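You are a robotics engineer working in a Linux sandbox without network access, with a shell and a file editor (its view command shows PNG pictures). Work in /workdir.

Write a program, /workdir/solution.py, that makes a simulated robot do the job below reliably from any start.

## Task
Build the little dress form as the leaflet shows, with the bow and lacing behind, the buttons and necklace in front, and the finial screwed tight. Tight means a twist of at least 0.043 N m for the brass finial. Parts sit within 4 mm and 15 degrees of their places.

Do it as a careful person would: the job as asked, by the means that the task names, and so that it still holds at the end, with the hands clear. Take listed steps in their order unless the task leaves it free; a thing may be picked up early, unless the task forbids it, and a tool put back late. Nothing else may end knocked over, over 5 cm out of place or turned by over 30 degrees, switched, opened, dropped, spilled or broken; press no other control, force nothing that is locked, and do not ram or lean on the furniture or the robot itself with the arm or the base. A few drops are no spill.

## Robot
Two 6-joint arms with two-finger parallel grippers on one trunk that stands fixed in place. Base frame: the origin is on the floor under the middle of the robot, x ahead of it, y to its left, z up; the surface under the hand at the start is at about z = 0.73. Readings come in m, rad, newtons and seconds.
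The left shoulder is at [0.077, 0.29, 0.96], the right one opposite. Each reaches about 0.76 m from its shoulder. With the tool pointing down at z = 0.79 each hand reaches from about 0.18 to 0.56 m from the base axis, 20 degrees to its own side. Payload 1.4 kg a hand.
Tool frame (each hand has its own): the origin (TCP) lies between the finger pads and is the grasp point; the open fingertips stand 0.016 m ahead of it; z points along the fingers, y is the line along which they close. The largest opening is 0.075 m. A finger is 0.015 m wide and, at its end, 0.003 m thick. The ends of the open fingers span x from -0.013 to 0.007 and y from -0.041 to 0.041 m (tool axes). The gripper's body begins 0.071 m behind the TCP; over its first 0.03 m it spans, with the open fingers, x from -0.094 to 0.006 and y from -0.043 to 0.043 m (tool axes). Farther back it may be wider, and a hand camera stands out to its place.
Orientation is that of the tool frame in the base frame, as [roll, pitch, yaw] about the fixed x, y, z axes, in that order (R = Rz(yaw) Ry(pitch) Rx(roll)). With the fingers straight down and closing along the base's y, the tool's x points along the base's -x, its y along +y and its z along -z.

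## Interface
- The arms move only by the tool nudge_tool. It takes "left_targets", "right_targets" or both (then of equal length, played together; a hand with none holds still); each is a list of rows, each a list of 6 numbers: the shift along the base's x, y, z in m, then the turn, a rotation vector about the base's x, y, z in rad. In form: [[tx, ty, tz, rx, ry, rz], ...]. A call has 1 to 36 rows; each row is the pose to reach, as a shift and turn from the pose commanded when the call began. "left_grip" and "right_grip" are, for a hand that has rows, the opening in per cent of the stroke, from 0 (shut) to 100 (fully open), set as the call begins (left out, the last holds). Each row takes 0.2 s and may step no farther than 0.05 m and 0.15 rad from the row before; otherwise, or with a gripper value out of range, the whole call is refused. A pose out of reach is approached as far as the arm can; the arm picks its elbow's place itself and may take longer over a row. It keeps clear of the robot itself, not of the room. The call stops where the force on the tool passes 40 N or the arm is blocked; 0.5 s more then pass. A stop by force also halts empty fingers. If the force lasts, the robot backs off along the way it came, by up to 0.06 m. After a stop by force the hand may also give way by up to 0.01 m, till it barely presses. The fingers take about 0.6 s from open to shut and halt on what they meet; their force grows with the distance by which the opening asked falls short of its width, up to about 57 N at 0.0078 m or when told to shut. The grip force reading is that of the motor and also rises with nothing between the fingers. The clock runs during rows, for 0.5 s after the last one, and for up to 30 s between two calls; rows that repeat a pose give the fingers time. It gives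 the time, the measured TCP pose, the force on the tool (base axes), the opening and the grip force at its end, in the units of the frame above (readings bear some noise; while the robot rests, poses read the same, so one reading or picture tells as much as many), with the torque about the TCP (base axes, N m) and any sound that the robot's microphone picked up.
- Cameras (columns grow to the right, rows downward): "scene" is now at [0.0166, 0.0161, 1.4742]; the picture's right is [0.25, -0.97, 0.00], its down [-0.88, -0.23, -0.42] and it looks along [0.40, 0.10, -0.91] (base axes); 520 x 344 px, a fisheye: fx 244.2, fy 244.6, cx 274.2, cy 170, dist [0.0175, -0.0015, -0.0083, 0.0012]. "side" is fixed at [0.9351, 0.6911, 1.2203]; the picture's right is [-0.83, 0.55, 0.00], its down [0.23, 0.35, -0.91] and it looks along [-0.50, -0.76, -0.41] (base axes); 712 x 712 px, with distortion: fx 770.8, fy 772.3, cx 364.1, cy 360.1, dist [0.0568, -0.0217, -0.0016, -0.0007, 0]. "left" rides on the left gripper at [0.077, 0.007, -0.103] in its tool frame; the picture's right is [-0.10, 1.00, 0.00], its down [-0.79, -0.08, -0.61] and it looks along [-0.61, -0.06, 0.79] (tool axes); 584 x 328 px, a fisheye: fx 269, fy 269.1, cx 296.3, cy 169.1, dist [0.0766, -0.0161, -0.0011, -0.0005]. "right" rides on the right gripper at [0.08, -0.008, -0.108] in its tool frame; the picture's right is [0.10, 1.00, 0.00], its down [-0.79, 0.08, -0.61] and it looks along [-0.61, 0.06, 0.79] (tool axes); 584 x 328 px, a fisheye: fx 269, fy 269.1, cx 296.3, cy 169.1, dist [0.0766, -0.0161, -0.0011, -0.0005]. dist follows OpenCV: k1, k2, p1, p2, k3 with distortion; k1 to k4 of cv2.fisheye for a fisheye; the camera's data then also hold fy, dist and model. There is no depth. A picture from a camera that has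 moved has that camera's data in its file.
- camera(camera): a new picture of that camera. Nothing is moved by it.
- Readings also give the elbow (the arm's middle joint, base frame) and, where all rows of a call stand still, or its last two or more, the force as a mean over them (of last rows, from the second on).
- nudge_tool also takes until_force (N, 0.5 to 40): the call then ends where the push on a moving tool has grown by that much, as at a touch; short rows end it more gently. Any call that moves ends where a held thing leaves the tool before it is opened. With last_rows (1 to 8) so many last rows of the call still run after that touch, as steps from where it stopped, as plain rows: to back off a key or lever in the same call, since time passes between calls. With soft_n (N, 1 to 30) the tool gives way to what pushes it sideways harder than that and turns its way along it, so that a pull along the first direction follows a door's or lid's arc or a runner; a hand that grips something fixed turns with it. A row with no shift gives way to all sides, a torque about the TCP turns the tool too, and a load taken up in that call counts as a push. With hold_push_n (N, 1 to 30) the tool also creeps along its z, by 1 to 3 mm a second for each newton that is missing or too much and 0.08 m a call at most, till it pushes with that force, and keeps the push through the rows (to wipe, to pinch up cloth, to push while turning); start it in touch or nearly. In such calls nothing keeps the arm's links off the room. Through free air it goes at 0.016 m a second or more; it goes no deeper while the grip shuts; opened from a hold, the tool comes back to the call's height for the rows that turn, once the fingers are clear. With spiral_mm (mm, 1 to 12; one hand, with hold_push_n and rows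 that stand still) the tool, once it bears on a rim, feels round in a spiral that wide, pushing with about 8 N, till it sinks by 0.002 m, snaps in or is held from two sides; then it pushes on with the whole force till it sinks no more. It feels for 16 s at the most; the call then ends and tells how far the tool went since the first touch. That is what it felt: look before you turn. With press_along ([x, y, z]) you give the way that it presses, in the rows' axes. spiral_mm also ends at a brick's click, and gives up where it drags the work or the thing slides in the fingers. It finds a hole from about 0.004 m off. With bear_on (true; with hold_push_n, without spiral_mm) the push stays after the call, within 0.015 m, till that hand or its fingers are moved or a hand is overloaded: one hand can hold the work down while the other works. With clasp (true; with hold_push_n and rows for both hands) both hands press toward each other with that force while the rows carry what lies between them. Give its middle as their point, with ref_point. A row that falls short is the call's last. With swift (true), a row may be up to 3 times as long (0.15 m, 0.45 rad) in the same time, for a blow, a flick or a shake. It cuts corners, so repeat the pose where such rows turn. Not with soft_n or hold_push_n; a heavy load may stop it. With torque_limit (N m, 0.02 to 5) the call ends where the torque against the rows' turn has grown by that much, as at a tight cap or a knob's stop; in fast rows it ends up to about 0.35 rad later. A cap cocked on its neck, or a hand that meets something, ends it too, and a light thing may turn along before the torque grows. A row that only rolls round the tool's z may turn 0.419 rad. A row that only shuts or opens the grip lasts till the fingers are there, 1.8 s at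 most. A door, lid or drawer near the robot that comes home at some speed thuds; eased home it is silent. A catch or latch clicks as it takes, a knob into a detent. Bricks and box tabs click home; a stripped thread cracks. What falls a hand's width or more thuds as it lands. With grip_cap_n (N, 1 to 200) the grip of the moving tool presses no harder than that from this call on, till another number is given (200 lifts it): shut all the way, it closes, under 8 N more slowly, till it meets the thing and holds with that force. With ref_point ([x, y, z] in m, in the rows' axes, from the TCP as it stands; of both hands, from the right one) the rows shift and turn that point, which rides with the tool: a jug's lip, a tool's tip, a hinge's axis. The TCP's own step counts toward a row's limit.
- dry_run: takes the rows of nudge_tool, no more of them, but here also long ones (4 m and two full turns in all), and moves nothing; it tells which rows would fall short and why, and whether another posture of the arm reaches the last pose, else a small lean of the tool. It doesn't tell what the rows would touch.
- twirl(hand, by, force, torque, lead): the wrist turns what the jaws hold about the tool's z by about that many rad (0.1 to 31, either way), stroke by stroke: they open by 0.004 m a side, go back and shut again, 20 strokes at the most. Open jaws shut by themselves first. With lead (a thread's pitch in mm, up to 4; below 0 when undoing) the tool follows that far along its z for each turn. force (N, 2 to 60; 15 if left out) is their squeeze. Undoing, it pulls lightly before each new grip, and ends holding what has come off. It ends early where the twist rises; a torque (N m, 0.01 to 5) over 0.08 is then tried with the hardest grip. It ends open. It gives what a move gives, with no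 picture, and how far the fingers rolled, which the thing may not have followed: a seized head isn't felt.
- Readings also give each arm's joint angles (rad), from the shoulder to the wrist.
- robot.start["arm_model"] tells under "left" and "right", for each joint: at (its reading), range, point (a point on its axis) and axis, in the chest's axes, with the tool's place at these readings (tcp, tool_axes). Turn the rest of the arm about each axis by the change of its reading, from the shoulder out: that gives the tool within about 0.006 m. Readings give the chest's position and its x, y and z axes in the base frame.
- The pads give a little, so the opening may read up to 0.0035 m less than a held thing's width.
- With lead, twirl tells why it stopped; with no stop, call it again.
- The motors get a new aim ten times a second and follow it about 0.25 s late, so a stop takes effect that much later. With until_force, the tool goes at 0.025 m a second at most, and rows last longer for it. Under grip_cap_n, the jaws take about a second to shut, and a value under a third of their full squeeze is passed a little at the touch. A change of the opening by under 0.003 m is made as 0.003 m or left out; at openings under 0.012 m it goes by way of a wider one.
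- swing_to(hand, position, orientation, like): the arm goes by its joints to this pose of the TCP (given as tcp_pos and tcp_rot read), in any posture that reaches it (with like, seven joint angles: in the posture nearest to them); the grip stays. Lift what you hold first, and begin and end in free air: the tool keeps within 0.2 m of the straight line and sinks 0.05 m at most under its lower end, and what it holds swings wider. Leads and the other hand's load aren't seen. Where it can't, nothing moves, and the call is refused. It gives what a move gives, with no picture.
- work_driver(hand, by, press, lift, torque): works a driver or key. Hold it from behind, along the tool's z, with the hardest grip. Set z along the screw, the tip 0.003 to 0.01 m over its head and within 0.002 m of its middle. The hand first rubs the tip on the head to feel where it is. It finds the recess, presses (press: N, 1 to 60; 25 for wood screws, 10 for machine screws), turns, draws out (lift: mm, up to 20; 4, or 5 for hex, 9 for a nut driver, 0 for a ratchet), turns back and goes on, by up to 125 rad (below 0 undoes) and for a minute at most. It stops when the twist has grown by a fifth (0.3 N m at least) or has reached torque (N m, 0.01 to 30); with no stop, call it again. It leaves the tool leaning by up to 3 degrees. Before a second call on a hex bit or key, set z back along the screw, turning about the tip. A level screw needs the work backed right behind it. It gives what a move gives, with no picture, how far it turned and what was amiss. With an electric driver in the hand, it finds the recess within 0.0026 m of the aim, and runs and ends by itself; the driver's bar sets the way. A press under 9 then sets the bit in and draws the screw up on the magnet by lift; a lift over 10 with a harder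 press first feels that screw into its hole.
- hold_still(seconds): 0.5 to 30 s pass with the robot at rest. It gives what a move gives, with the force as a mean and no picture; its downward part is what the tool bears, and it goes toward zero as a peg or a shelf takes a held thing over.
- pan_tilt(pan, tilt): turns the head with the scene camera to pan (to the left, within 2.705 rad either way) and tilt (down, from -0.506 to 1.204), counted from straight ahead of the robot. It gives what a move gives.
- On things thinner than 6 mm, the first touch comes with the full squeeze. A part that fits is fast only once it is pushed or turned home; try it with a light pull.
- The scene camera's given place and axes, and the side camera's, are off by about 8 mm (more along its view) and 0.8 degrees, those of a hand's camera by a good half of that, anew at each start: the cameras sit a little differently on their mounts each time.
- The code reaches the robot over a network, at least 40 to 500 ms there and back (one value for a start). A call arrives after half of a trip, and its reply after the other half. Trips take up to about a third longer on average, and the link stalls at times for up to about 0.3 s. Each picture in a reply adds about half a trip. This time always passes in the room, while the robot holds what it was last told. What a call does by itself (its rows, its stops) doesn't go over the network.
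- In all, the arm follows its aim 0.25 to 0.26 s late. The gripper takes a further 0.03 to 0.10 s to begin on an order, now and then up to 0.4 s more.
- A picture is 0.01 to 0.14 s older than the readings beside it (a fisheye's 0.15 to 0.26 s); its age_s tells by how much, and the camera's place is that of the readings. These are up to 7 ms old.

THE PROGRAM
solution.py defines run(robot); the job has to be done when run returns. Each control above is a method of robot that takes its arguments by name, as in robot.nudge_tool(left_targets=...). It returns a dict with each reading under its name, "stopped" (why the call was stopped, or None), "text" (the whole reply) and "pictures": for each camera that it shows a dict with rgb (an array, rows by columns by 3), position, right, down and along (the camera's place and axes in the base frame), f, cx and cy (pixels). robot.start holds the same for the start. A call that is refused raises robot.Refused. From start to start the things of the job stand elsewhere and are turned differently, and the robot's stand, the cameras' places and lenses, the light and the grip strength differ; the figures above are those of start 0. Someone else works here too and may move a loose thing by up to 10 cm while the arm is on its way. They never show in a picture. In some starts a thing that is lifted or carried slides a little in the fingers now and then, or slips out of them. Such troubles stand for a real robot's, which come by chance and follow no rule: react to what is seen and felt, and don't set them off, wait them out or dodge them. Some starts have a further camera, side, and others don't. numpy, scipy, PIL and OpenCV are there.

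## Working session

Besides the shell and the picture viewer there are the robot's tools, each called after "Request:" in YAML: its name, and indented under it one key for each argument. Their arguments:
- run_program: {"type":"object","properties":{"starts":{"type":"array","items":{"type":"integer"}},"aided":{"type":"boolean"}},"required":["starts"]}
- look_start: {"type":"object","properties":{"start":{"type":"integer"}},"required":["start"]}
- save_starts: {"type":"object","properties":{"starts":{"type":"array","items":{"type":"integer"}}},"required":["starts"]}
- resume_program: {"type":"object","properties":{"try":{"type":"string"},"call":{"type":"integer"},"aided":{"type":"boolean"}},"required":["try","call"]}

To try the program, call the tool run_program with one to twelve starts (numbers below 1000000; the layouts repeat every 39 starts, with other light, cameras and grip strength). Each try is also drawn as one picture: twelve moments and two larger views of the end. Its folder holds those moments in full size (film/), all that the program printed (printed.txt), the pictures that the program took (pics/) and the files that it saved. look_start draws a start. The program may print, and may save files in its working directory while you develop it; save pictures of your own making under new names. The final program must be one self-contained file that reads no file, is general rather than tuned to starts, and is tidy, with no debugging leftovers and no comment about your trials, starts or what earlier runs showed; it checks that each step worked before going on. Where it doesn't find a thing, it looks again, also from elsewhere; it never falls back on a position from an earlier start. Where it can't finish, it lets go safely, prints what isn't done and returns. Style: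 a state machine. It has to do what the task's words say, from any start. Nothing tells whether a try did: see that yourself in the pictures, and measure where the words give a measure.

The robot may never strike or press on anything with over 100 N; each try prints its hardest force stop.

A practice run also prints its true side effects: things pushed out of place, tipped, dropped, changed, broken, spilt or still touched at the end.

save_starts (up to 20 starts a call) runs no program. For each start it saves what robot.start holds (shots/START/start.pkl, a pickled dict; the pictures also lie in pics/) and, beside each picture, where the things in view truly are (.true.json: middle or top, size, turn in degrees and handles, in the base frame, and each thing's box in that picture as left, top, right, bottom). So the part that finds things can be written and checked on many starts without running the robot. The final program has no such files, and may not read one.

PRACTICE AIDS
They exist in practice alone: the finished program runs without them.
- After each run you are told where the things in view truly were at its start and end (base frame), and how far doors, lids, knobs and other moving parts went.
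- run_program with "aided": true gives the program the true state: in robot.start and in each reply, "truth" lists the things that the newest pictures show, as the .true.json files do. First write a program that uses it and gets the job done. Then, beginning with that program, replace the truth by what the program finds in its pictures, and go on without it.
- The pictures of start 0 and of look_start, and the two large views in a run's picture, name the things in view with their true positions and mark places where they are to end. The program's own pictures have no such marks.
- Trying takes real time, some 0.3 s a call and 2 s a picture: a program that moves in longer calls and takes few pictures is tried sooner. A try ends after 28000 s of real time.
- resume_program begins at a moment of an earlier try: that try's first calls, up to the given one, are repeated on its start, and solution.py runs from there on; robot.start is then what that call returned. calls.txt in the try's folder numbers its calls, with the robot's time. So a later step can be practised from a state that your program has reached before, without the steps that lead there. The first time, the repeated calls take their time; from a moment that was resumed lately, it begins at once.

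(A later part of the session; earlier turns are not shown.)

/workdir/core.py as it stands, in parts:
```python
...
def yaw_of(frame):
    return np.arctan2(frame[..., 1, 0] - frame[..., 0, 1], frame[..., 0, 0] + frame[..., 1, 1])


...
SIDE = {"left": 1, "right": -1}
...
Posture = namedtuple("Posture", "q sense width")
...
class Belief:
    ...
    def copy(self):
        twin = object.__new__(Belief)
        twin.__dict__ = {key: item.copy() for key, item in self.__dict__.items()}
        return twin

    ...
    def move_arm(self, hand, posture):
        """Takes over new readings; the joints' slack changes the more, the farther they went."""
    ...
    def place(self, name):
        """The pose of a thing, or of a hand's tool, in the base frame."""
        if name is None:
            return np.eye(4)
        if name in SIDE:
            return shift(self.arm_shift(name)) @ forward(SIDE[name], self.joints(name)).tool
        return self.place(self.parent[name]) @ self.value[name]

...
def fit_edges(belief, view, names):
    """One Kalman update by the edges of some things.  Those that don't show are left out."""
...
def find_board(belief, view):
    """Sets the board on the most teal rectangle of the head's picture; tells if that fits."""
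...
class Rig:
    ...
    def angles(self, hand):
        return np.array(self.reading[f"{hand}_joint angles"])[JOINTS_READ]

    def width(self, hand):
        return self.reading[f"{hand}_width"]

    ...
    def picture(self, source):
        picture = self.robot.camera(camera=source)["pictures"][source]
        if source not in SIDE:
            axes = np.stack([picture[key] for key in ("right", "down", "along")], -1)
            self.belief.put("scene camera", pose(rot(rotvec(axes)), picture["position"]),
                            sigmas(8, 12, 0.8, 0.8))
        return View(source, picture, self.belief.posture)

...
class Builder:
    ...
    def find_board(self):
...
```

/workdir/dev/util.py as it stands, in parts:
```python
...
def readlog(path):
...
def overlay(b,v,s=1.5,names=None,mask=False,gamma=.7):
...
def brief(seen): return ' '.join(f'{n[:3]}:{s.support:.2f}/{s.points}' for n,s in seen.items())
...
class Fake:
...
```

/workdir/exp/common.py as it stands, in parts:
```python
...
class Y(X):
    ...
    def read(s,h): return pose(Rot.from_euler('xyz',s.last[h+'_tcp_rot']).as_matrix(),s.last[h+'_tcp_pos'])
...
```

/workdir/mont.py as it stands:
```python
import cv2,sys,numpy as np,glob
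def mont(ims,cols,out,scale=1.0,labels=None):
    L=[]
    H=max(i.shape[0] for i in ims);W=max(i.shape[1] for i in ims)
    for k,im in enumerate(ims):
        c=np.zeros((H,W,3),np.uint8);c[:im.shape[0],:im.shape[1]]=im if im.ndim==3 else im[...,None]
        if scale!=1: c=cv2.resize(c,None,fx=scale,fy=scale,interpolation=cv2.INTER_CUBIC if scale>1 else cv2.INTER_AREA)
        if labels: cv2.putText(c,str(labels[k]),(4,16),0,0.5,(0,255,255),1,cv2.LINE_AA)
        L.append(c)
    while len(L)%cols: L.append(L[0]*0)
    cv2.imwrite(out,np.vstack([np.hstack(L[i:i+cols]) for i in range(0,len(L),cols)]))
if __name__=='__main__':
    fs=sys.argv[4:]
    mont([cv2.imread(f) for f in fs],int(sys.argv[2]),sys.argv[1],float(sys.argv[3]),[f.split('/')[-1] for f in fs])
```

View /workdir/runs/039_start203/film.png

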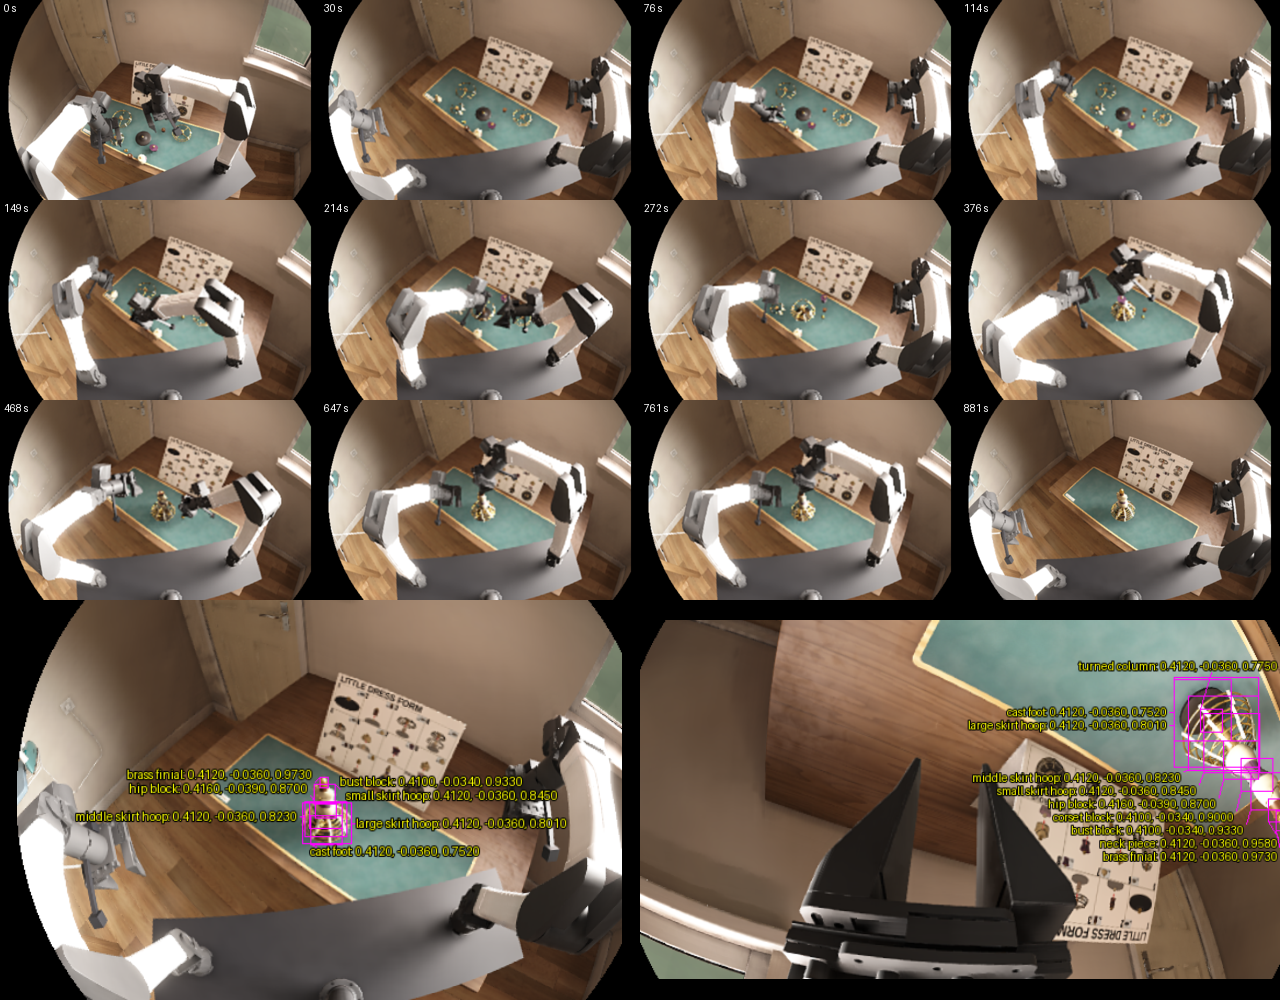

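```bash
cd /workdir; sed -n 1,368p src/50_vision.py
```

```text
# ---------------------------------------------------------------------------------------
# Pictures, and how their edges correct the belief.
# ---------------------------------------------------------------------------------------

class Lens:
    """A fisheye lens."""

    def __init__(self, picture):
        self.focal = np.array([picture["f"], picture["fy"]])
        self.centre = np.array([picture["cx"], picture["cy"]])
        self.size = np.array(picture["rgb"].shape[1::-1])
        self.bend = np.r_[picture["dist"][::-1], 1.0]

    def pixels(self, points):
        aside = np.hypot(points[..., 0], points[..., 1]) + 1e-9
        angle = np.minimum(np.arctan2(aside, points[..., 2]), 1.4)
        scale = angle * np.polyval(self.bend, angle**2) / aside
        return points[..., :2] * scale[..., None] * self.focal + self.centre

    def rays(self, pixels):
        flat = (pixels - self.centre) / self.focal
        angle = bent = length(flat) + 1e-9
        for _ in range(8):
            angle = bent / np.polyval(self.bend, np.minimum(angle, 1.4) ** 2)
        return np.concatenate([flat * (np.sin(angle) / bent)[..., None], np.cos(angle)[..., None]], -1)

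    def shows(self, pixels, border=4):
        inside = ((pixels > border) & (pixels < self.size - 1 - border)).all(-1)
        return inside & (length(pixels - self.centre) < 1.08 * self.focal[0] - border)


def sample(image, pixels, method=cv2.INTER_LINEAR):
    """An image's values at pixels of any leading shape."""
    flat = pixels.reshape(-1, 2).astype(np.float32)
    padded = np.resize(flat, (len(flat) // 512 + 1, 512, 2))
    values = cv2.remap(image, padded, None, method, borderMode=cv2.BORDER_REPLICATE)
    return values.reshape((-1,) + image.shape[2:])[:len(flat)].reshape(pixels.shape[:-1] + image.shape[2:])


def hand_outline(width):
    """Corners (tool frame) of the convex pieces of a hand's front end."""
    root = [(6, 0, -70), (6, 26, -70), (6, 26, -52), (-2, 26, -39), (-60, 0, -45)]
    pieces = [MM * np.array([(8, y, z) for y in (-58, 0, 58) for z in (-66, -100)])]
    for side, (pad, back) in FINGER_EDGES.items():
        for piece in (pad + back[:3], pad[2:] + back[2:] + root):
            pieces.append((MM * np.array(piece) + (0, width / 2, 0)) * (1, side, 1))
    return pieces


class View:
    """One picture, with the arms' readings at that time."""

    def __init__(self, source, picture, postures):
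        self.hand = source if source in SIDE else None
        self.camera = source + " camera"
        self.image, self.lens = picture["rgb"].astype(np.float32), Lens(picture)
        self.postures = dict(postures)
        self.frame = self.covered = self.balls = None
        self.masks = []

    def aim(self, belief):
        """Works out where the camera was and what the robot itself, or a mask, hides."""
        self.frame = belief.place(self.camera)
        self.covered, self.balls = np.zeros(self.image.shape[:2], np.uint8), np.zeros((0, 4))
        for corners in self.masks:
            self.cover(corners, 3)
        for hand in SIDE:
            outlined = hand == self.hand or belief.held(hand) is not None
            to_camera = invert(self.frame) @ belief.place(hand)
            aside = invert(to_camera)[1, 3]
            for piece in hand_outline(self.postures[hand].width) if outlined else ():
                corners = carry(to_camera, piece)
                if corners[:, 2].min() > 0.02 and np.sign(piece[:, 1].sum()) * aside > -0.03:
                    self.cover(self.lens.pixels(corners), 3 if hand == self.hand else 1)
            if hand != self.hand:
                self.balls = np.vstack([self.balls, placed_balls(belief, hand)[2 * len(FINGER_BALLS) * outlined:]])

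    def cover(self, corners, margin):
        """Masks the hull of some pixels, and a margin round it."""
        square = margin * np.array([(-1, -1), (-1, 1), (1, -1), (1, 1)])
        hull = cv2.convexHull((corners[:, None] + square).reshape(-1, 2).round().astype(np.int32))
        cv2.fillConvexPoly(self.covered, hull, 1)

    def pixels(self, points):
        return self.lens.pixels(carry(invert(self.frame), points))

    def shows(self, pixels):
        return self.lens.shows(pixels) & (sample(self.covered, pixels, cv2.INTER_NEAREST) == 0)

    def sees(self, points):
        """Which points are in the picture and not behind the robot."""
        free, eye = self.shows(self.pixels(points)), self.frame[:3, 3]
        free[free] = ~behind_balls(points[free], eye, self.balls) & ~behind_chest(points[free], eye)
        return free


def placed_balls(belief, hand, q=None):
    q = belief.joints(hand) if q is None else q
    centres, radii = arm_balls(SIDE[hand], q, hand_balls(belief.posture[hand].width))
    return np.c_[centres + belief.arm_shift(hand), radii]


def behind_balls(points, eye, balls):
    rays, centres = points - eye, balls[:, :3] - eye
    along = unit(rays) @ centres.T
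    aside = dot(centres, centres) - along**2
    return ((aside < (balls[:, 3] + 2 * MM) ** 2) & (along > 0) & (along < length(rays)[:, None])).any(1)


CHEST_MIDDLE, CHEST_HALF = np.array([0.035, 0.0, 0.825]), np.array([0.125, 0.43, 0.032])


def behind_chest(points, eye):
    ends = ((CHEST_MIDDLE + np.outer([-1, 1], CHEST_HALF + 0.01))[:, None] - eye) / (points - eye + 1e-9)
    enter, leave = ends.min(0).max(-1), ends.max(0).min(-1)
    return (enter < leave) & (enter < 1) & (leave > 0)


class Trace:
    """A thing's visible contour in a view, and the edges found across it."""

    def __init__(self, view, belief, name, frame=None):
        self.name, self.own = name, name == view.hand
        self.frame = belief.place(name) if frame is None else frame
        shape = finger_shape(view.postures[name].width) if self.own else SHAPES[name]
        eye = view.frame[:3, 3]
        own_eye = carry(invert(self.frame), eye)
        contour = shape.contour(own_eye)
        points = carry(self.frame, contour.points)
        scale = view.lens.focal[0] / length(points - eye)
        shown = np.diff(np.floor(np.cumsum(contour.spacing * scale / 2.5)), prepend=-1) > 0
        self.whole = shown.sum()
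        if not self.own:
            shown[shown] = view.sees(points[shown])
        if shape.rows is not None and shown.any():
            shown[shown] = ~shape.hides(contour.points[shown], own_eye)
        self.index = np.flatnonzero(shown)
        self.points, self.kind, self.scale = points[shown], contour.kind[shown], scale[shown]
        self.normals = contour.normals[shown] @ self.frame[:3, :3].T
        self.pixels, self.sightline = view.pixels(self.points), self.frame[:3, 3] - eye
        along = view.pixels(self.points + 1e-4 * np.cross(self.normals, unit(eye - self.points)))
        outward = (view.pixels(self.points + 1e-4 * self.normals) - self.pixels) / 1e-4
        self.across = unit(along - self.pixels)[:, ::-1] * (1, -1)
        gain = dot(self.across, outward)
        self.across *= np.sign(gain)[:, None]
        push = self.normals * abs(gain)[:, None]
        self.slopes = np.c_[push, np.cross(self.points - self.frame[:3, 3], push), self.kind == OUTLINE]
        self.offsets = self.strength = self.motion = None

    def __len__(self):
        return len(self.points)

    def keep(self, chosen):
        for field in ("index", "points", "kind", "scale", "normals", "pixels", "across", "slopes"):
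            setattr(self, field, getattr(self, field)[chosen])

    def drop_hidden(self, view, frames):
        for name, frame in frames.items():
            if name != self.name and len(self):
                back = invert(frame)
                self.keep(~SHAPES[name].hides(carry(back, self.points), carry(back, view.frame[:3, 3])))

    def link(self, belief, camera_motion):
        """Notes how the thing moves before the camera with each number of the belief."""
        self.motion = belief.motion(self.name) - camera_motion
        self.motion[:3] -= skew(self.frame[:3, 3]) @ self.motion[3:]

    def spread(self, cov):
        """By how many pixels the contour may be off."""
        slopes = self.slopes[:, :6]
        return np.sqrt(dot(slopes @ (self.motion @ cov @ self.motion.T), slopes).mean())

    def measure(self, view, reach):
        """Finds the four strongest edges across each point, within reach pixels."""
        half = np.maximum(WIRE_RADIUS * self.scale, 1.0)
        extra = 3 + (min(half.max(), 8) if WIRE in self.kind else 0)
        steps = np.arange(-round(2 * (reach + extra)), round(2 * (reach + extra)) + 1) / 2
        line = self.pixels[:, None] + steps[:, None] * self.across[:, None]
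        aside = self.across[:, None, ::-1] * (1, -1)
        colours = sum(sample(view.image, line + k * aside, cv2.INTER_CUBIC) for k in (-1, 0, 1)).clip(0) / 3
        response = rim_response(colours, reach) if RIM in self.kind else edge_response(colours)
        if self.name == "finial":
            outline = self.kind == OUTLINE
            response[outline] = np.maximum(brass_response(colours[outline]), 0.6 * np.tanh(response[outline]))
        if WIRE in self.kind:
            wires = self.kind == WIRE
            response[wires] = wire_response(colours[wires], half[wires])
        peaks = (response > np.roll(response, 1, 1)) & (response >= np.roll(response, -1, 1))
        peaks = np.where(peaks & (abs(steps) <= reach) & (self.own | view.shows(line)), response, 0)
        best, row = np.argsort(-peaks, 1)[:, :4].clip(1, len(steps) - 2), np.arange(len(self))[:, None]
        before, top, after = (response[row, best + k] for k in (-1, 0, 1))
        between = (before - after) / (2 * np.minimum(before - 2 * top + after, -1e-9))
        self.offsets = steps[best] + between.clip(-0.5, 0.5) / 2
        self.strength = peaks[row, best].clip(0, 1) ** 2

    def match(self, step, sigma):
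        """Each point's offset to its edge and how well it matches, after a step of the belief."""
        return match(self.offsets, self.strength, self.slopes[:, :6] @ (self.motion @ step), sigma)

    def evidence(self, step, sigma):
        """Information matrix and vector on the belief, allowing for faults of the shape."""
        offsets, weights = self.match(step, sigma)
        weights = weights * np.where(self.kind == CREASE, 0.4, 1) / (0.7 * sigma) ** 2
        matrix, vector = self.slopes.T @ (self.slopes * weights[:, None]), self.slopes.T @ (weights * offsets)
        blur = 0.1 * MM + 0.12 / self.scale.mean()
        turn = blur / max(length(self.points - self.frame[:3, 3]).mean(), 0.02)
        faults = np.diag(np.r_[[blur] * 3, [turn] * 3, 0.35] ** 2)
        if self.name in ORDER:
            faults[:3, :3] += np.outer(self.sightline, self.sightline) * (blur / RADIUS[self.name]) ** 2
        soften = np.linalg.inv(np.eye(7) + matrix @ faults)
        return self.motion.T @ (soften @ matrix)[:6, :6] @ self.motion, self.motion.T @ (soften @ vector)[:6]

    def support(self, step):
        """The share of the outline that lies on edges of the picture."""
        firm = self.kind != CREASE
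        return self.match(step, 0.8)[1][firm].sum() / 0.87 / max(firm.sum(), 1)

    def closeness(self, step):
        """A stricter measure than support, to tell like shapes and poses apart."""
        misses = self.offsets - (self.slopes[:, :6] @ (self.motion @ step))[:, None]
        return (self.strength * np.exp(-0.5 * (misses / 0.6) ** 2)).max(1).mean()


def smooth(profiles, sigma, order=0):
    return ndimage.gaussian_filter1d(profiles, sigma, axis=1, order=order, mode="nearest")


def edge_response(colours):
    """Contrast along colour profiles with two samples a pixel; 1 is a clear edge."""
    light = (colours / 255) ** 1.9
    return 9 * length(smooth(light, 1.5, 1)) / (smooth(light.mean(-1), 6) + 0.012)


def rim_response(colours, reach):
    """Like edge_response, but only for a step from the teal baize out to the wooden rim."""
    logs, red = np.log(colours + 12), (colours[..., 0] / 255) ** 1.65
    warming = 20 * smooth(logs[..., 0] - logs[..., 1:].mean(-1), 2, 1)
    brightening = 8 * smooth(red, 1.5, 1) / (smooth(red, 6) + 0.01)
    if reach > 5:
        return np.minimum(2 * warming, 2 * smooth(brightening, 1.5))
    return brightening * (smooth(warming, 3) > 0.2)


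def hues(colours):
    """How much warmer than green, and how much yellower than blue, colours are."""
    return -np.diff(np.log(colours + 15), axis=-1)


def brass_response(colours):
    """Like edge_response, but for a step out of brass, which highlights and shadows don't make."""
    return 20 * length((-smooth(hues(colours), 2, 1)).clip(0))


def wire_response(colours, half):
    """How much each place looks like the middle of a brass wire that is 2 * half pixels wide."""
    yellow = (colours[..., 0] - 0.9 * colours[..., 2]) / (smooth(colours.mean(-1), 8) + 15)
    slope = smooth(yellow, 1.5, 1)
    places, half = np.arange(slope.shape[1]), np.round(2 * half[:, None]).astype(int)
    rise, fall = (np.take_along_axis(slope, (places + way * half).clip(0, places[-1]), 1) for way in (-1, 1))
    return 25 * np.sqrt(rise.clip(0) * (-fall).clip(0))


def match(offsets, strength, expected, sigma):
    """Picks, softly, among each point's edges those near where they are expected."""
    liking = strength * np.exp(-0.5 * ((offsets - expected[..., None]) / sigma) ** 2)
    total = liking.sum(-1)
    return (liking * offsets).sum(-1) / (total + 1e-12), total / (total + 0.15)


def best_start(traces, cov, widths):
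    """The step of the belief that fits best, out of many fits from random beginnings."""
    stride = 1 + sum(map(len, traces)) // 350
    slopes = np.vstack([trace.slopes[:, :6] @ trace.motion for trace in traces])[::stride]
    offsets = np.vstack([trace.offsets for trace in traces])[::stride]
    strength = np.vstack([trace.strength for trace in traces])[::stride]
    variances, axes = np.linalg.eigh(cov)
    root = axes * np.sqrt(variances.clip(0))
    basis = root @ np.linalg.svd(slopes @ root, full_matrices=False)[2][:10].T
    effect = slopes @ basis
    tries = np.random.default_rng(0).normal(size=(48, basis.shape[1])) * np.linspace(0, 1.5, 48)[:, None]
    for width in widths:
        found, weights = match(offsets, strength, tries @ effect.T, width)
        weighted = effect.T * weights[:, None] * stride / (2 * width) ** 2
        tries = np.linalg.solve(np.eye(basis.shape[1]) + weighted @ effect, weighted @ found[..., None])[..., 0]
    fit = match(offsets, strength, tries @ effect.T, widths[-1])[1].sum(1) * stride
    return basis @ tries[np.argmax(0.5 * fit - 0.5 * dot(tries, tries))]


Sighting = namedtuple("Sighting", "support closeness points share")
SUPPORT_NEEDED = 0.5


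def traces_of(belief, view, names):
    view.aim(belief)
    frames, camera_motion = {name: belief.place(name) for name in belief.parts()}, belief.motion(view.camera)
    traces = [Trace(view, belief, name) for name in names]
    for trace in traces:
        trace.drop_hidden(view, frames)
        trace.link(belief, camera_motion)
    return [trace for trace in traces if len(trace) >= 8]


def fit_edges(belief, view, names):
    """One Kalman update by the edges of some things.  Those that don't show are left out."""
    before, prior = belief.copy(), belief.cov
    cov, moved, seen = prior, np.zeros(len(prior)), {}

    def solve(traces, step, width):
        matrix, vector = np.zeros_like(prior), np.zeros(len(prior))
        for trace in traces:
            more_matrix, more_vector = trace.evidence(step, width)
            matrix, vector = matrix + more_matrix, vector + more_vector
        weight = np.eye(len(prior)) + prior @ matrix
        return np.linalg.solve(weight, prior @ vector - moved), weight

    for rounds_left in (3, 2, 1, 0):
        traces = traces_of(belief, view, names)
        if not traces:
            break
        spreads = [trace.spread(cov) for trace in traces]
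        for trace, spread in zip(traces, spreads):
            trace.measure(view, min(3.5 * spread + 2.5, 70))
        spread, step = max(spreads), np.zeros(len(prior))
        width = max(spread / 7, 0.7)
        if spread > 1.2:
            step = best_start(traces, cov, np.geomspace(max(0.6 * spread, width), width, 6))
        for factor in (1.5, 1.2, 1.0):
            step, weight = solve(traces, step, factor * width)
        last = rounds_left == 0 or (rounds_left < 3 and spread < 1.5)
        if last:
            seen = {t.name: Sighting(t.support(step), t.closeness(step), len(t), len(t) / t.whole) for t in traces}
            traces = [trace for trace in traces if seen[trace.name].support > SUPPORT_NEEDED]
            if not traces:
                break
            step, weight = solve(traces, step, width)
        belief.correct(step)
        moved, cov = moved + step, np.linalg.solve(weight, prior)
        if last:
            belief.cov = (cov + cov.T) / 2
            return seen
    belief.restore(before)
    return seen


def fit_load(belief, view, name):
    """Like fit_edges, for a small part in the other hand, whose own camera can't tell how far off it is."""
    place, best, least = belief.value[name][:3, 3], None, 0.0
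    ray, seen = unit(place - belief.value[belief.parent[name] + " camera"][:3, 3]), {}
    for depth in np.array([6, -6, 4.5, -4.5, 3, -3, 1.5, -1.5, 0]) * MM:
        trial = belief.copy()
        trial.value[name] = shift(depth * ray) @ trial.value[name]
        trial.loosen_along(name, np.r_[1 * MM * ray, 0, 0, 0])
        seen = fit_edges(trial, view, [name])
        for support, closeness, points, _ in seen.values():
            score = closeness * points / (points + 5) - ((trial.value[name][:3, 3] - place) @ ray / 0.025) ** 2
            if support > SUPPORT_NEEDED and score > least:
                best, least = (trial, seen), score
    if best is None:
        return seen
    belief.restore(best[0])
    return best[1]


def mean_support(seen):
    points = sum(sighting.points for sighting in seen.values())
    return sum(sighting.support * sighting.points for sighting in seen.values()) / max(points, 1)
```

```bash
cd /workdir; sed -n 92,132p src/30_shapes.py; python3 - <<'EOF'
import ast,re,collections
s=open('core.py').read();t=ast.parse(s)
names=collections.Counter(re.findall(r'[A-Za-z_][A-Za-z_0-9]*',s))
defs=[n.name for n in ast.walk(t) if isinstance(n,(ast.FunctionDef,ast.ClassDef))]
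for n in t.body:
    if isinstance(n,ast.Assign):
        for x in ast.walk(n.targets[0]):
            if isinstance(x,ast.Name): defs.append(x.id)
print('unused:',[d for d in defs if names[d]<2])
print('long lines:',[(i+1,len(l)) for i,l in enumerate(s.split('\n')) if len(l)>120])
print(len(s.split('\n')))
# unused locals
for f in ast.walk(t):
    if isinstance(f,ast.FunctionDef):
        st={x.id for x in ast.walk(f) if isinstance(x,ast.Name) and isinstance(x.ctx,ast.Store)}|{a.arg for a in f.args.args}
        ld={x.id for x in ast.walk(f) if isinstance(x,ast.Name) and isinstance(x.ctx,ast.Load)}
        u=st-ld-{'_','self'}
        if u: print(f.name,u)
EOF
```

```text
        points, step, one, other = (self.edges[:, i:i + 3] for i in (0, 3, 6, 9))
        kind, view = self.edges[:, 12].astype(int), unit(eye - points)
        first, second = dot(one, view), dot(other, view)
        crease = (np.minimum(first, second) > 0.15) & (dot(one, other) < 0.6)
        shown = (first * second < 0) | crease
        normals = unit(np.cross(step, view))
        normals *= np.sign(dot(normals, one + other) + 1e-12)[:, None]
        found = [a[shown] for a in (points, normals, step, np.where(crease, CREASE, kind))]
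        if self.skin is not None:
            facing = dot(self.skin[..., 6:], eye - self.skin[..., :3])
            i, j = np.nonzero(facing * np.roll(facing, -1, 1) < 0)
            k = (j + 1) % facing.shape[1]
            share = (facing[i, j] / (facing[i, j] - facing[i, k]))[:, None]
            limb = self.skin[i, j] * (1 - share) + self.skin[i, k] * share
            more = limb[:, :3], unit(limb[:, 6:]), limb[:, 3:6], np.full(len(i), OUTLINE)
            found = [np.concatenate(pair) for pair in zip(found, more)]
        across = length(np.cross(found[2], unit(eye - found[0])))
        return Contour(found[0], found[1], across, found[3])

    def holds(self, points, inset=0.0):
        """Which points lie inside the loft."""
        z = points[..., 2]
        a, b, y = (np.interp(z, self.rows[:, 0], self.rows[:, i]) for i in (1, 2, 3))
        a, b = np.maximum(a - inset, 1e-6), np.maximum(b - inset, 1e-6)
        inside = (points[..., 0] / a) ** 2 + ((points[..., 1] - y) / b) ** 2 < 1
        return inside & (z > self.rows[0, 0] + inset) & (z < self.rows[-1, 0] - inset)

    def hides(self, points, eye):
        """Which points the loft hides from an eye."""
        middle = self.rows[-1, 0] / 2 * UP
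        size = np.hypot(self.rows[:, 1].max(), middle[2])
        view = unit(eye - points)
        nearest = dot(middle - points, view)
        near = (length(points + nearest[:, None] * view - middle) < size) & (nearest > -size)
        start = np.maximum(nearest[near] - size, 1.5 * MM)[:, None]
        along = start + (nearest[near, None] + size - start) * np.linspace(0, 1, 16)
        near[near] = self.holds(points[near, None] + along[..., None] * view[near, None],
                                0.3 * MM).any(1)
        return near


unused: ['__len__']
long lines: []
2909
```

Request:
run_program:
  starts: [210,211,212,213,214,215]

```text
start 210: the program ran to its end; ended at 17 s after 17 calls; force stops 0; side effects: none; picture: runs/040_start210/film.png
truly, at the start (base frame, m): cast foot middle [0.368, -0.156, 0.752], turned -135.0 degrees; turned column middle [0.224, -0.168, 0.759], turned 173.0 degrees; large skirt hoop middle [0.555, -0.067, 0.755], turned -120.0 degrees; middle skirt hoop middle [0.293, -0.409, 0.755], turned 132.0 degrees; small skirt hoop middle [0.395, 0.053, 0.755], turned 154.0 degrees; hip block middle [0.232, -0.305, 0.758], turned -23.0 degrees; corset block middle [0.48, -0.202, 0.76], turned -160.0 degrees; bust block middle [0.521, 0.136, 0.761], turned -12.0 degrees; neck piece middle [0.306, -0.226, 0.752], turned -45.0 degrees; brass finial middle [0.311, -0.041, 0.748], turned -85.0 degrees; teal project board middle [0.389, -0.177, 0.734], turned -135.0 degrees; dress form leaflet middle [0.58, -0.371, 0.863], turned -135.0 degrees
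truly, at the end (base frame, m): cast foot middle [0.368, -0.156, 0.752], turned -135.0 degrees; turned column middle [0.224, -0.168, 0.759], turned 173.0 degrees; large skirt hoop middle [0.555, -0.067, 0.755], turned -120.0 degrees; middle skirt hoop middle [0.293, -0.409, 0.755], turned 132.0 degrees; small skirt hoop middle [0.395, 0.053, 0.755], turned 154.0 degrees; hip block middle [0.232, -0.305, 0.758], turned -23.0 degrees; corset block middle [0.48, -0.202, 0.76], turned -160.0 degrees; bust block middle [0.521, 0.136, 0.761], turned -12.0 degrees; neck piece middle [0.306, -0.226, 0.752], turned -45.0 degrees; brass finial middle [0.311, -0.041, 0.748], turned -85.0 degrees; teal project board middle [0.389, -0.177, 0.734], turned -135.0 degrees; dress form leaflet middle [0.58, -0.371, 0.863], turned -135.0 degrees
The board can't be found.
Not done: the column isn't fitted; the large hoop isn't fitted; the middle hoop isn't fitted; the small hoop isn't fitted; the hip isn't fitted; the corset isn't fitted; the bust isn't fitted; the neck isn't fitted; the finial isn't fitted.

start 211: the program ran to its end; ended at 850 s after 624 calls; force stops 0; side effects: none; picture: runs/040_start211/film.png
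truly, at the start (base frame, m): cast foot middle [0.411, -0.051, 0.752], turned -91.0 degrees; turned column middle [0.312, -0.059, 0.759], turned 7.0 degrees; large skirt hoop middle [0.483, 0.143, 0.755], turned -76.0 degrees; middle skirt hoop middle [0.483, -0.242, 0.755], turned -111.0 degrees; small skirt hoop middle [0.347, 0.1, 0.755], turned -61.0 degrees; hip block middle [0.349, -0.234, 0.758], turned 69.0 degrees; corset block middle [0.523, -0.006, 0.76], turned -116.0 degrees; bust block middle [0.368, 0.297, 0.761], turned 125.0 degrees; neck piece middle [0.42, -0.138, 0.752], turned 108.0 degrees; brass finial middle [0.262, 0.13, 0.739], turned -33.0 degrees; teal project board middle [0.441, -0.052, 0.734], turned -91.0 degrees; dress form leaflet middle [0.72, -0.05, 0.863], turned -90.0 degrees
truly, at the end (base frame, m): cast foot middle [0.411, -0.051, 0.752], turned -91.0 degrees; turned column middle [0.41, -0.051, 0.775], turned -1.0 degrees; large skirt hoop middle [0.41, -0.052, 0.801], turned 179.0 degrees; middle skirt hoop middle [0.409, -0.052, 0.823], turned -90.0 degrees; small skirt hoop middle [0.409, -0.052, 0.845], turned -179.0 degrees; hip block middle [0.414, -0.051, 0.87], turned -87.0 degrees; corset block middle [0.407, -0.052, 0.9], turned -87.0 degrees; bust block middle [0.406, -0.053, 0.933], turned -87.0 degrees; neck piece middle [0.41, -0.052, 0.958], turned 180.0 degrees; brass finial middle [0.41, -0.052, 0.973], turned -49.0 degrees
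Setback: the finial isn't where it was expected.
The dress form is built.

start 212: the program ran to its end; ended at 945 s after 601 calls; force stops 0; side effects: none; picture: runs/040_start212/film.png
truly, at the start (base frame, m): cast foot middle [0.404, -0.112, 0.752], turned -134.0 degrees; turned column middle [0.288, -0.09, 0.759], turned 110.0 degrees; large skirt hoop middle [0.591, -0.022, 0.755], turned -119.0 degrees; middle skirt hoop middle [0.347, -0.295, 0.755], turned -146.0 degrees; small skirt hoop middle [0.463, 0.041, 0.755], turned -104.0 degrees; hip block middle [0.233, -0.201, 0.758], turned 26.0 degrees; corset block middle [0.517, -0.157, 0.76], turned -159.0 degrees; bust block middle [0.55, 0.181, 0.761], turned -9.0 degrees; neck piece middle [0.444, -0.228, 0.752], turned -124.0 degrees; brass finial middle [0.326, -0.006, 0.748], turned 44.0 degrees; teal project board middle [0.426, -0.133, 0.734], turned -134.0 degrees; dress form leaflet middle [0.63, -0.329, 0.863], turned -135.0 degrees
truly, at the end (base frame, m): cast foot middle [0.405, -0.112, 0.752], turned -135.0 degrees; turned column middle [0.405, -0.112, 0.775], turned 134.0 degrees; large skirt hoop middle [0.405, -0.112, 0.801], turned -135.0 degrees; middle skirt hoop middle [0.406, -0.112, 0.823], turned -134.0 degrees; small skirt hoop middle [0.406, -0.111, 0.845], turned -135.0 degrees; hip block middle [0.409, -0.115, 0.87], turned -135.0 degrees; corset block middle [0.404, -0.11, 0.9], turned -136.0 degrees; bust block middle [0.403, -0.11, 0.933], turned -132.0 degrees; neck piece middle [0.406, -0.112, 0.958], turned -135.0 degrees; brass finial middle [0.406, -0.112, 0.973], turned 125.0 degrees; teal project board middle [0.426, -0.133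, 0.734], turned -134.0 degrees
Setback: the small hoop isn't where it was expected.
The dress form is built.

start 213: the program ran to its end; ended at 793 s after 567 calls; force stops 0; side effects: none; picture: runs/040_start213/film.png
truly, at the start (base frame, m): cast foot middle [0.41, -0.03, 0.752], turned -135.0 degrees; turned column middle [0.344, 0.037, 0.759], turned 50.0 degrees; large skirt hoop middle [0.597, 0.057, 0.755], turned -120.0 degrees; middle skirt hoop middle [0.364, -0.221, 0.755], turned 0.0 degrees; small skirt hoop middle [0.47, 0.122, 0.755], turned -105.0 degrees; hip block middle [0.271, -0.117, 0.758], turned -79.0 degrees; corset block middle [0.522, -0.077, 0.76], turned -160.0 degrees; bust block middle [0.562, 0.26, 0.761], turned 178.0 degrees; neck piece middle [0.448, -0.147, 0.752], turned -125.0 degrees; brass finial middle [0.342, 0.116, 0.739], turned 105.0 degrees; teal project board middle [0.431, -0.051, 0.734], turned -135.0 degrees; dress form leaflet middle [0.595, -0.285, 0.863], turned -135.0 degrees
truly, at the end (base frame, m): cast foot middle [0.41, -0.03, 0.752], turned -136.0 degrees; turned column middle [0.411, -0.03, 0.775], turned -46.0 degrees; large skirt hoop middle [0.411, -0.03, 0.801], turned -135.0 degrees; middle skirt hoop middle [0.411, -0.03, 0.823], turned 48.0 degrees; small skirt hoop middle [0.411, -0.03, 0.845], turned -135.0 degrees; hip block middle [0.415, -0.033, 0.87], turned -135.0 degrees; corset block middle [0.409, -0.028, 0.9], turned -136.0 degrees; bust block middle [0.408, -0.028, 0.933], turned -131.0 degrees; neck piece middle [0.411, -0.03, 0.958], turned -134.0 degrees; brass finial middle [0.411, -0.03, 0.973], turned 128.0 degrees; dress form leaflet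 middle [0.595, -0.285, 0.863], turned -135.0 degrees
Setback: the left arm stopped: stopped in row 5 (left hand): the held thing left the tool; the commanded pose is now the measured one.
The dress form is built.

start 214: the program ran to its end; ended at 1033 s after 557 calls; force stops 0; side effects: none; picture: runs/040_start214/film.png
truly, at the start (base frame, m): cast foot middle [0.368, -0.085, 0.752], turned -135.0 degrees; turned column middle [0.329, 0.102, 0.751], turned -123.0 degrees; large skirt hoop middle [0.555, 0.003, 0.755], turned -120.0 degrees; middle skirt hoop middle [0.286, -0.272, 0.755], turned -155.0 degrees; small skirt hoop middle [0.428, 0.067, 0.755], turned -105.0 degrees; hip block middle [0.22, -0.018, 0.755], turned 123.0 degrees; corset block middle [0.48, -0.132, 0.76], turned -160.0 degrees; bust block middle [0.528, 0.175, 0.761], turned 11.0 degrees; neck piece middle [0.337, -0.171, 0.752], turned -118.0 degrees; brass finial middle [0.306, 0.004, 0.748], turned -38.0 degrees; teal project board middle [0.389, -0.106, 0.734], turned -135.0 degrees; dress form leaflet middle [0.581, -0.307, 0.863], turned -133.0 degrees
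truly, at the end (base frame, m): cast foot middle [0.368, -0.085, 0.752], turned -136.0 degrees; turned column middle [0.368, -0.085, 0.775], turned -140.0 degrees; large skirt hoop middle [0.368, -0.085, 0.801], turned 132.0 degrees; middle skirt hoop middle [0.368, -0.085, 0.823], turned -133.0 degrees; small skirt hoop middle [0.368, -0.085, 0.845], turned -133.0 degrees; hip block middle [0.371, -0.088, 0.87], turned -136.0 degrees; corset block middle [0.366, -0.082, 0.9], turned -138.0 degrees; bust block middle [0.365, -0.082, 0.933], turned -132.0 degrees; neck piece middle [0.368, -0.084, 0.958], turned -135.0 degrees; brass finial middle [0.368, -0.084, 0.973], turned -72.0 degrees; dress form leaflet middle [0.581, -0.307, 0.863], turned -133.0 degrees; teal project board middle [0.389, -0.106, 0.734], turned -135.0 degrees
Setback: the left arm stopped: stopped in row 12 (left hand): the held thing left the tool; the commanded pose is now the measured one.
The dress form is built.

start 215: the program ran to its end; ended at 1014 s after 584 calls; force stops 0; side effects: none; picture: runs/040_start215/film.png
truly, at the start (base frame, m): cast foot middle [0.438, -0.085, 0.752], turned -135.0 degrees; turned column middle [0.303, -0.124, 0.759], turned 4.0 degrees; large skirt hoop middle [0.626, 0.003, 0.755], turned -120.0 degrees; middle skirt hoop middle [0.357, -0.272, 0.755], turned -155.0 degrees; small skirt hoop middle [0.54, 0.182, 0.755], turned -129.0 degrees; hip block middle [0.351, -0.026, 0.758], turned -25.0 degrees; corset block middle [0.55, -0.132, 0.76], turned -160.0 degrees; bust block middle [0.665, 0.143, 0.761], turned -54.0 degrees; neck piece middle [0.402, -0.168, 0.752], turned -87.0 degrees; brass finial middle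 [0.419, 0.122, 0.739], turned -130.0 degrees; teal project board middle [0.46, -0.106, 0.734], turned -135.0 degrees; dress form leaflet middle [0.65, -0.297, 0.863], turned -135.0 degrees
truly, at the end (base frame, m): cast foot middle [0.439, -0.085, 0.752], turned -135.0 degrees; turned column middle [0.438, -0.085, 0.775], turned 42.0 degrees; large skirt hoop middle [0.438, -0.085, 0.801], turned -138.0 degrees; middle skirt hoop middle [0.438, -0.085, 0.823], turned 137.0 degrees; small skirt hoop middle [0.438, -0.084, 0.845], turned -134.0 degrees; hip block middle [0.441, -0.088, 0.87], turned -131.0 degrees; corset block middle [0.436, -0.083, 0.9], turned -134.0 degrees; bust block middle [0.435, -0.083, 0.933], turned -133.0 degrees; neck piece middle [0.438, -0.085, 0.958], turned -136.0 degrees; brass finial middle [0.438, -0.085, 0.973], turned -165.0 degrees
Setback: the column isn't where it was expected.
The dress form is built.
```

```bash
cd /workdir/dev; export OMP_NUM_THREADS=1 OPENBLAS_NUM_THREADS=1; cat ../runs/040_start210/notes.txt ../runs/040_start210/calls.txt; python3 - <<'EOF'
from util import *
L=readlog('/workdir/runs/040_start210/log.pkl')
ims=[r['pictures']['scene']['rgb'][:,:,::-1] for n,k,r in L if 'scene' in r.get('pictures',{})]
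print(len(ims));ims=[cv2.resize(i,None,fx=1.3,fy=1.3) for i in ims][:6]
while len(ims)<6: ims.append(0*ims[0])
cv2.imwrite('/tmp/v.png',np.vstack([np.hstack(ims[i:i+2]) for i in (0,2,4)]))
EOF
```

```text
[0 t0 c0] STATE find_board 
[3 t5 c1] travel l off [ 0.2  0.5 -0.5  0.1  0.2  0.4]
[4 t6 c1] grip l 75 -> 75.0
[5 t9 c1] travel r off [-0.   0.1 -0.1  0.2  0.  -0.1]
[6 t9 c1] grip r 75 -> 75.0
[10 t12 c1] grip l 75 -> 75.0
[11 t13 c1] grip r 75 -> 75.0
[15 t16 c2] grip l 75 -> 75.0
[16 t17 c2] grip r 75 -> 75.0
[17 t17 c2] STATE finish 
[17 t17 c2] END rss 308 wall 29
1 1.4 s pan_tilt
2 1.5 s camera
3 5.3 s nudge_tool
4 6.1 s nudge_tool
5 8.7 s nudge_tool
6 9.4 s nudge_tool
7 9.5 s camera
8 11.1 s pan_tilt
9 11.2 s camera
10 12.1 s nudge_tool
11 12.9 s nudge_tool
12 13.0 s camera
13 14.8 s pan_tilt
14 14.8 s camera
15 15.9 s nudge_tool
16 16.6 s nudge_tool
17 16.7 s camera
7
```

View /tmp/v.png

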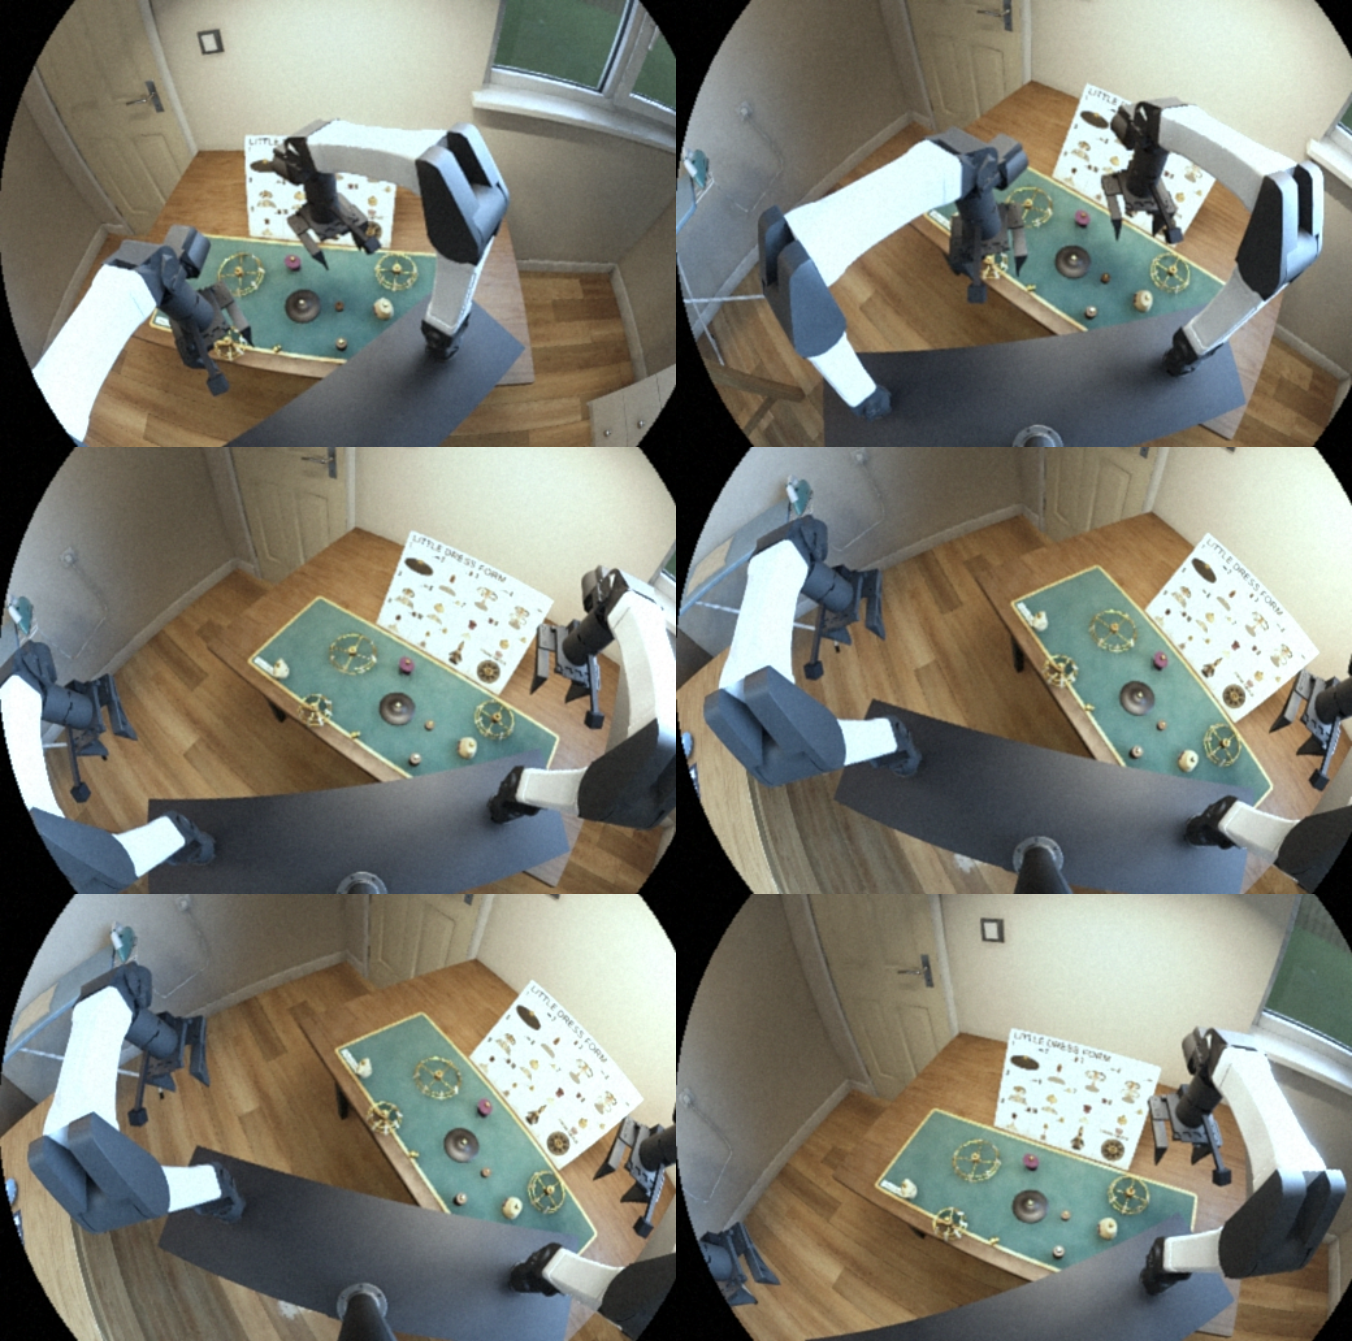

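```bash
cd /workdir/dev; export OMP_NUM_THREADS=1 OPENBLAS_NUM_THREADS=1; cat > t_board.py <<'EOF'
from util import *
def scene_views(run):
    L=readlog(f'/workdir/runs/{run}/log.pkl') if isinstance(run,str) else run;f=Fake(L[0][2]);rig=Rig(f);b=rig.belief
    for name,k,r in L[:18]:
        if 't' in r:
            rig.reading=r
            for h in SIDE: b.move_arm(h,Posture(rig.angles(h),np.zeros(6),rig.width(h)))
        if name=='camera' and k['camera']=='scene':
            f.start=r;v=rig.picture('scene');yield b.copy(),v
if __name__=='__main__':
  ims=[]
  for b,v in scene_views(sys.argv[1]):
    ok=find_board(b,v);B=b.place('board');print(ok,B[:2,3],np.degrees(yaw_of(B)),brief(fit_edges(b.copy(),v,['board'])))
    logs=np.log(v.image+10);t=np.clip((logs[...,1]-logs[...,0]+.04)/.1,-1,1)
    ims.append(np.hstack([overlay(b,v,1.3,['board']),cv2.resize(np.dstack([127+127*t]*3).astype(np.uint8),None,fx=1.3,fy=1.3)]))
  cv2.imwrite('/tmp/v.png',np.vstack(ims[1:6:2]))
EOF
python3 t_board.py 040_start210
```

```text
False [ 0.63 -0.32] -27.0 boa:0.20/124
False [ 0.58 -0.36] -40.5 boa:0.25/168
False [ 0.64 -0.34] -28.500000000000004 boa:0.15/174
False [ 0.64 -0.34] -28.500000000000004 boa:0.13/174
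False [ 0.58 -0.35] -40.5 boa:0.25/170
False [ 0.58 -0.35] -40.5 boa:0.24/170
```

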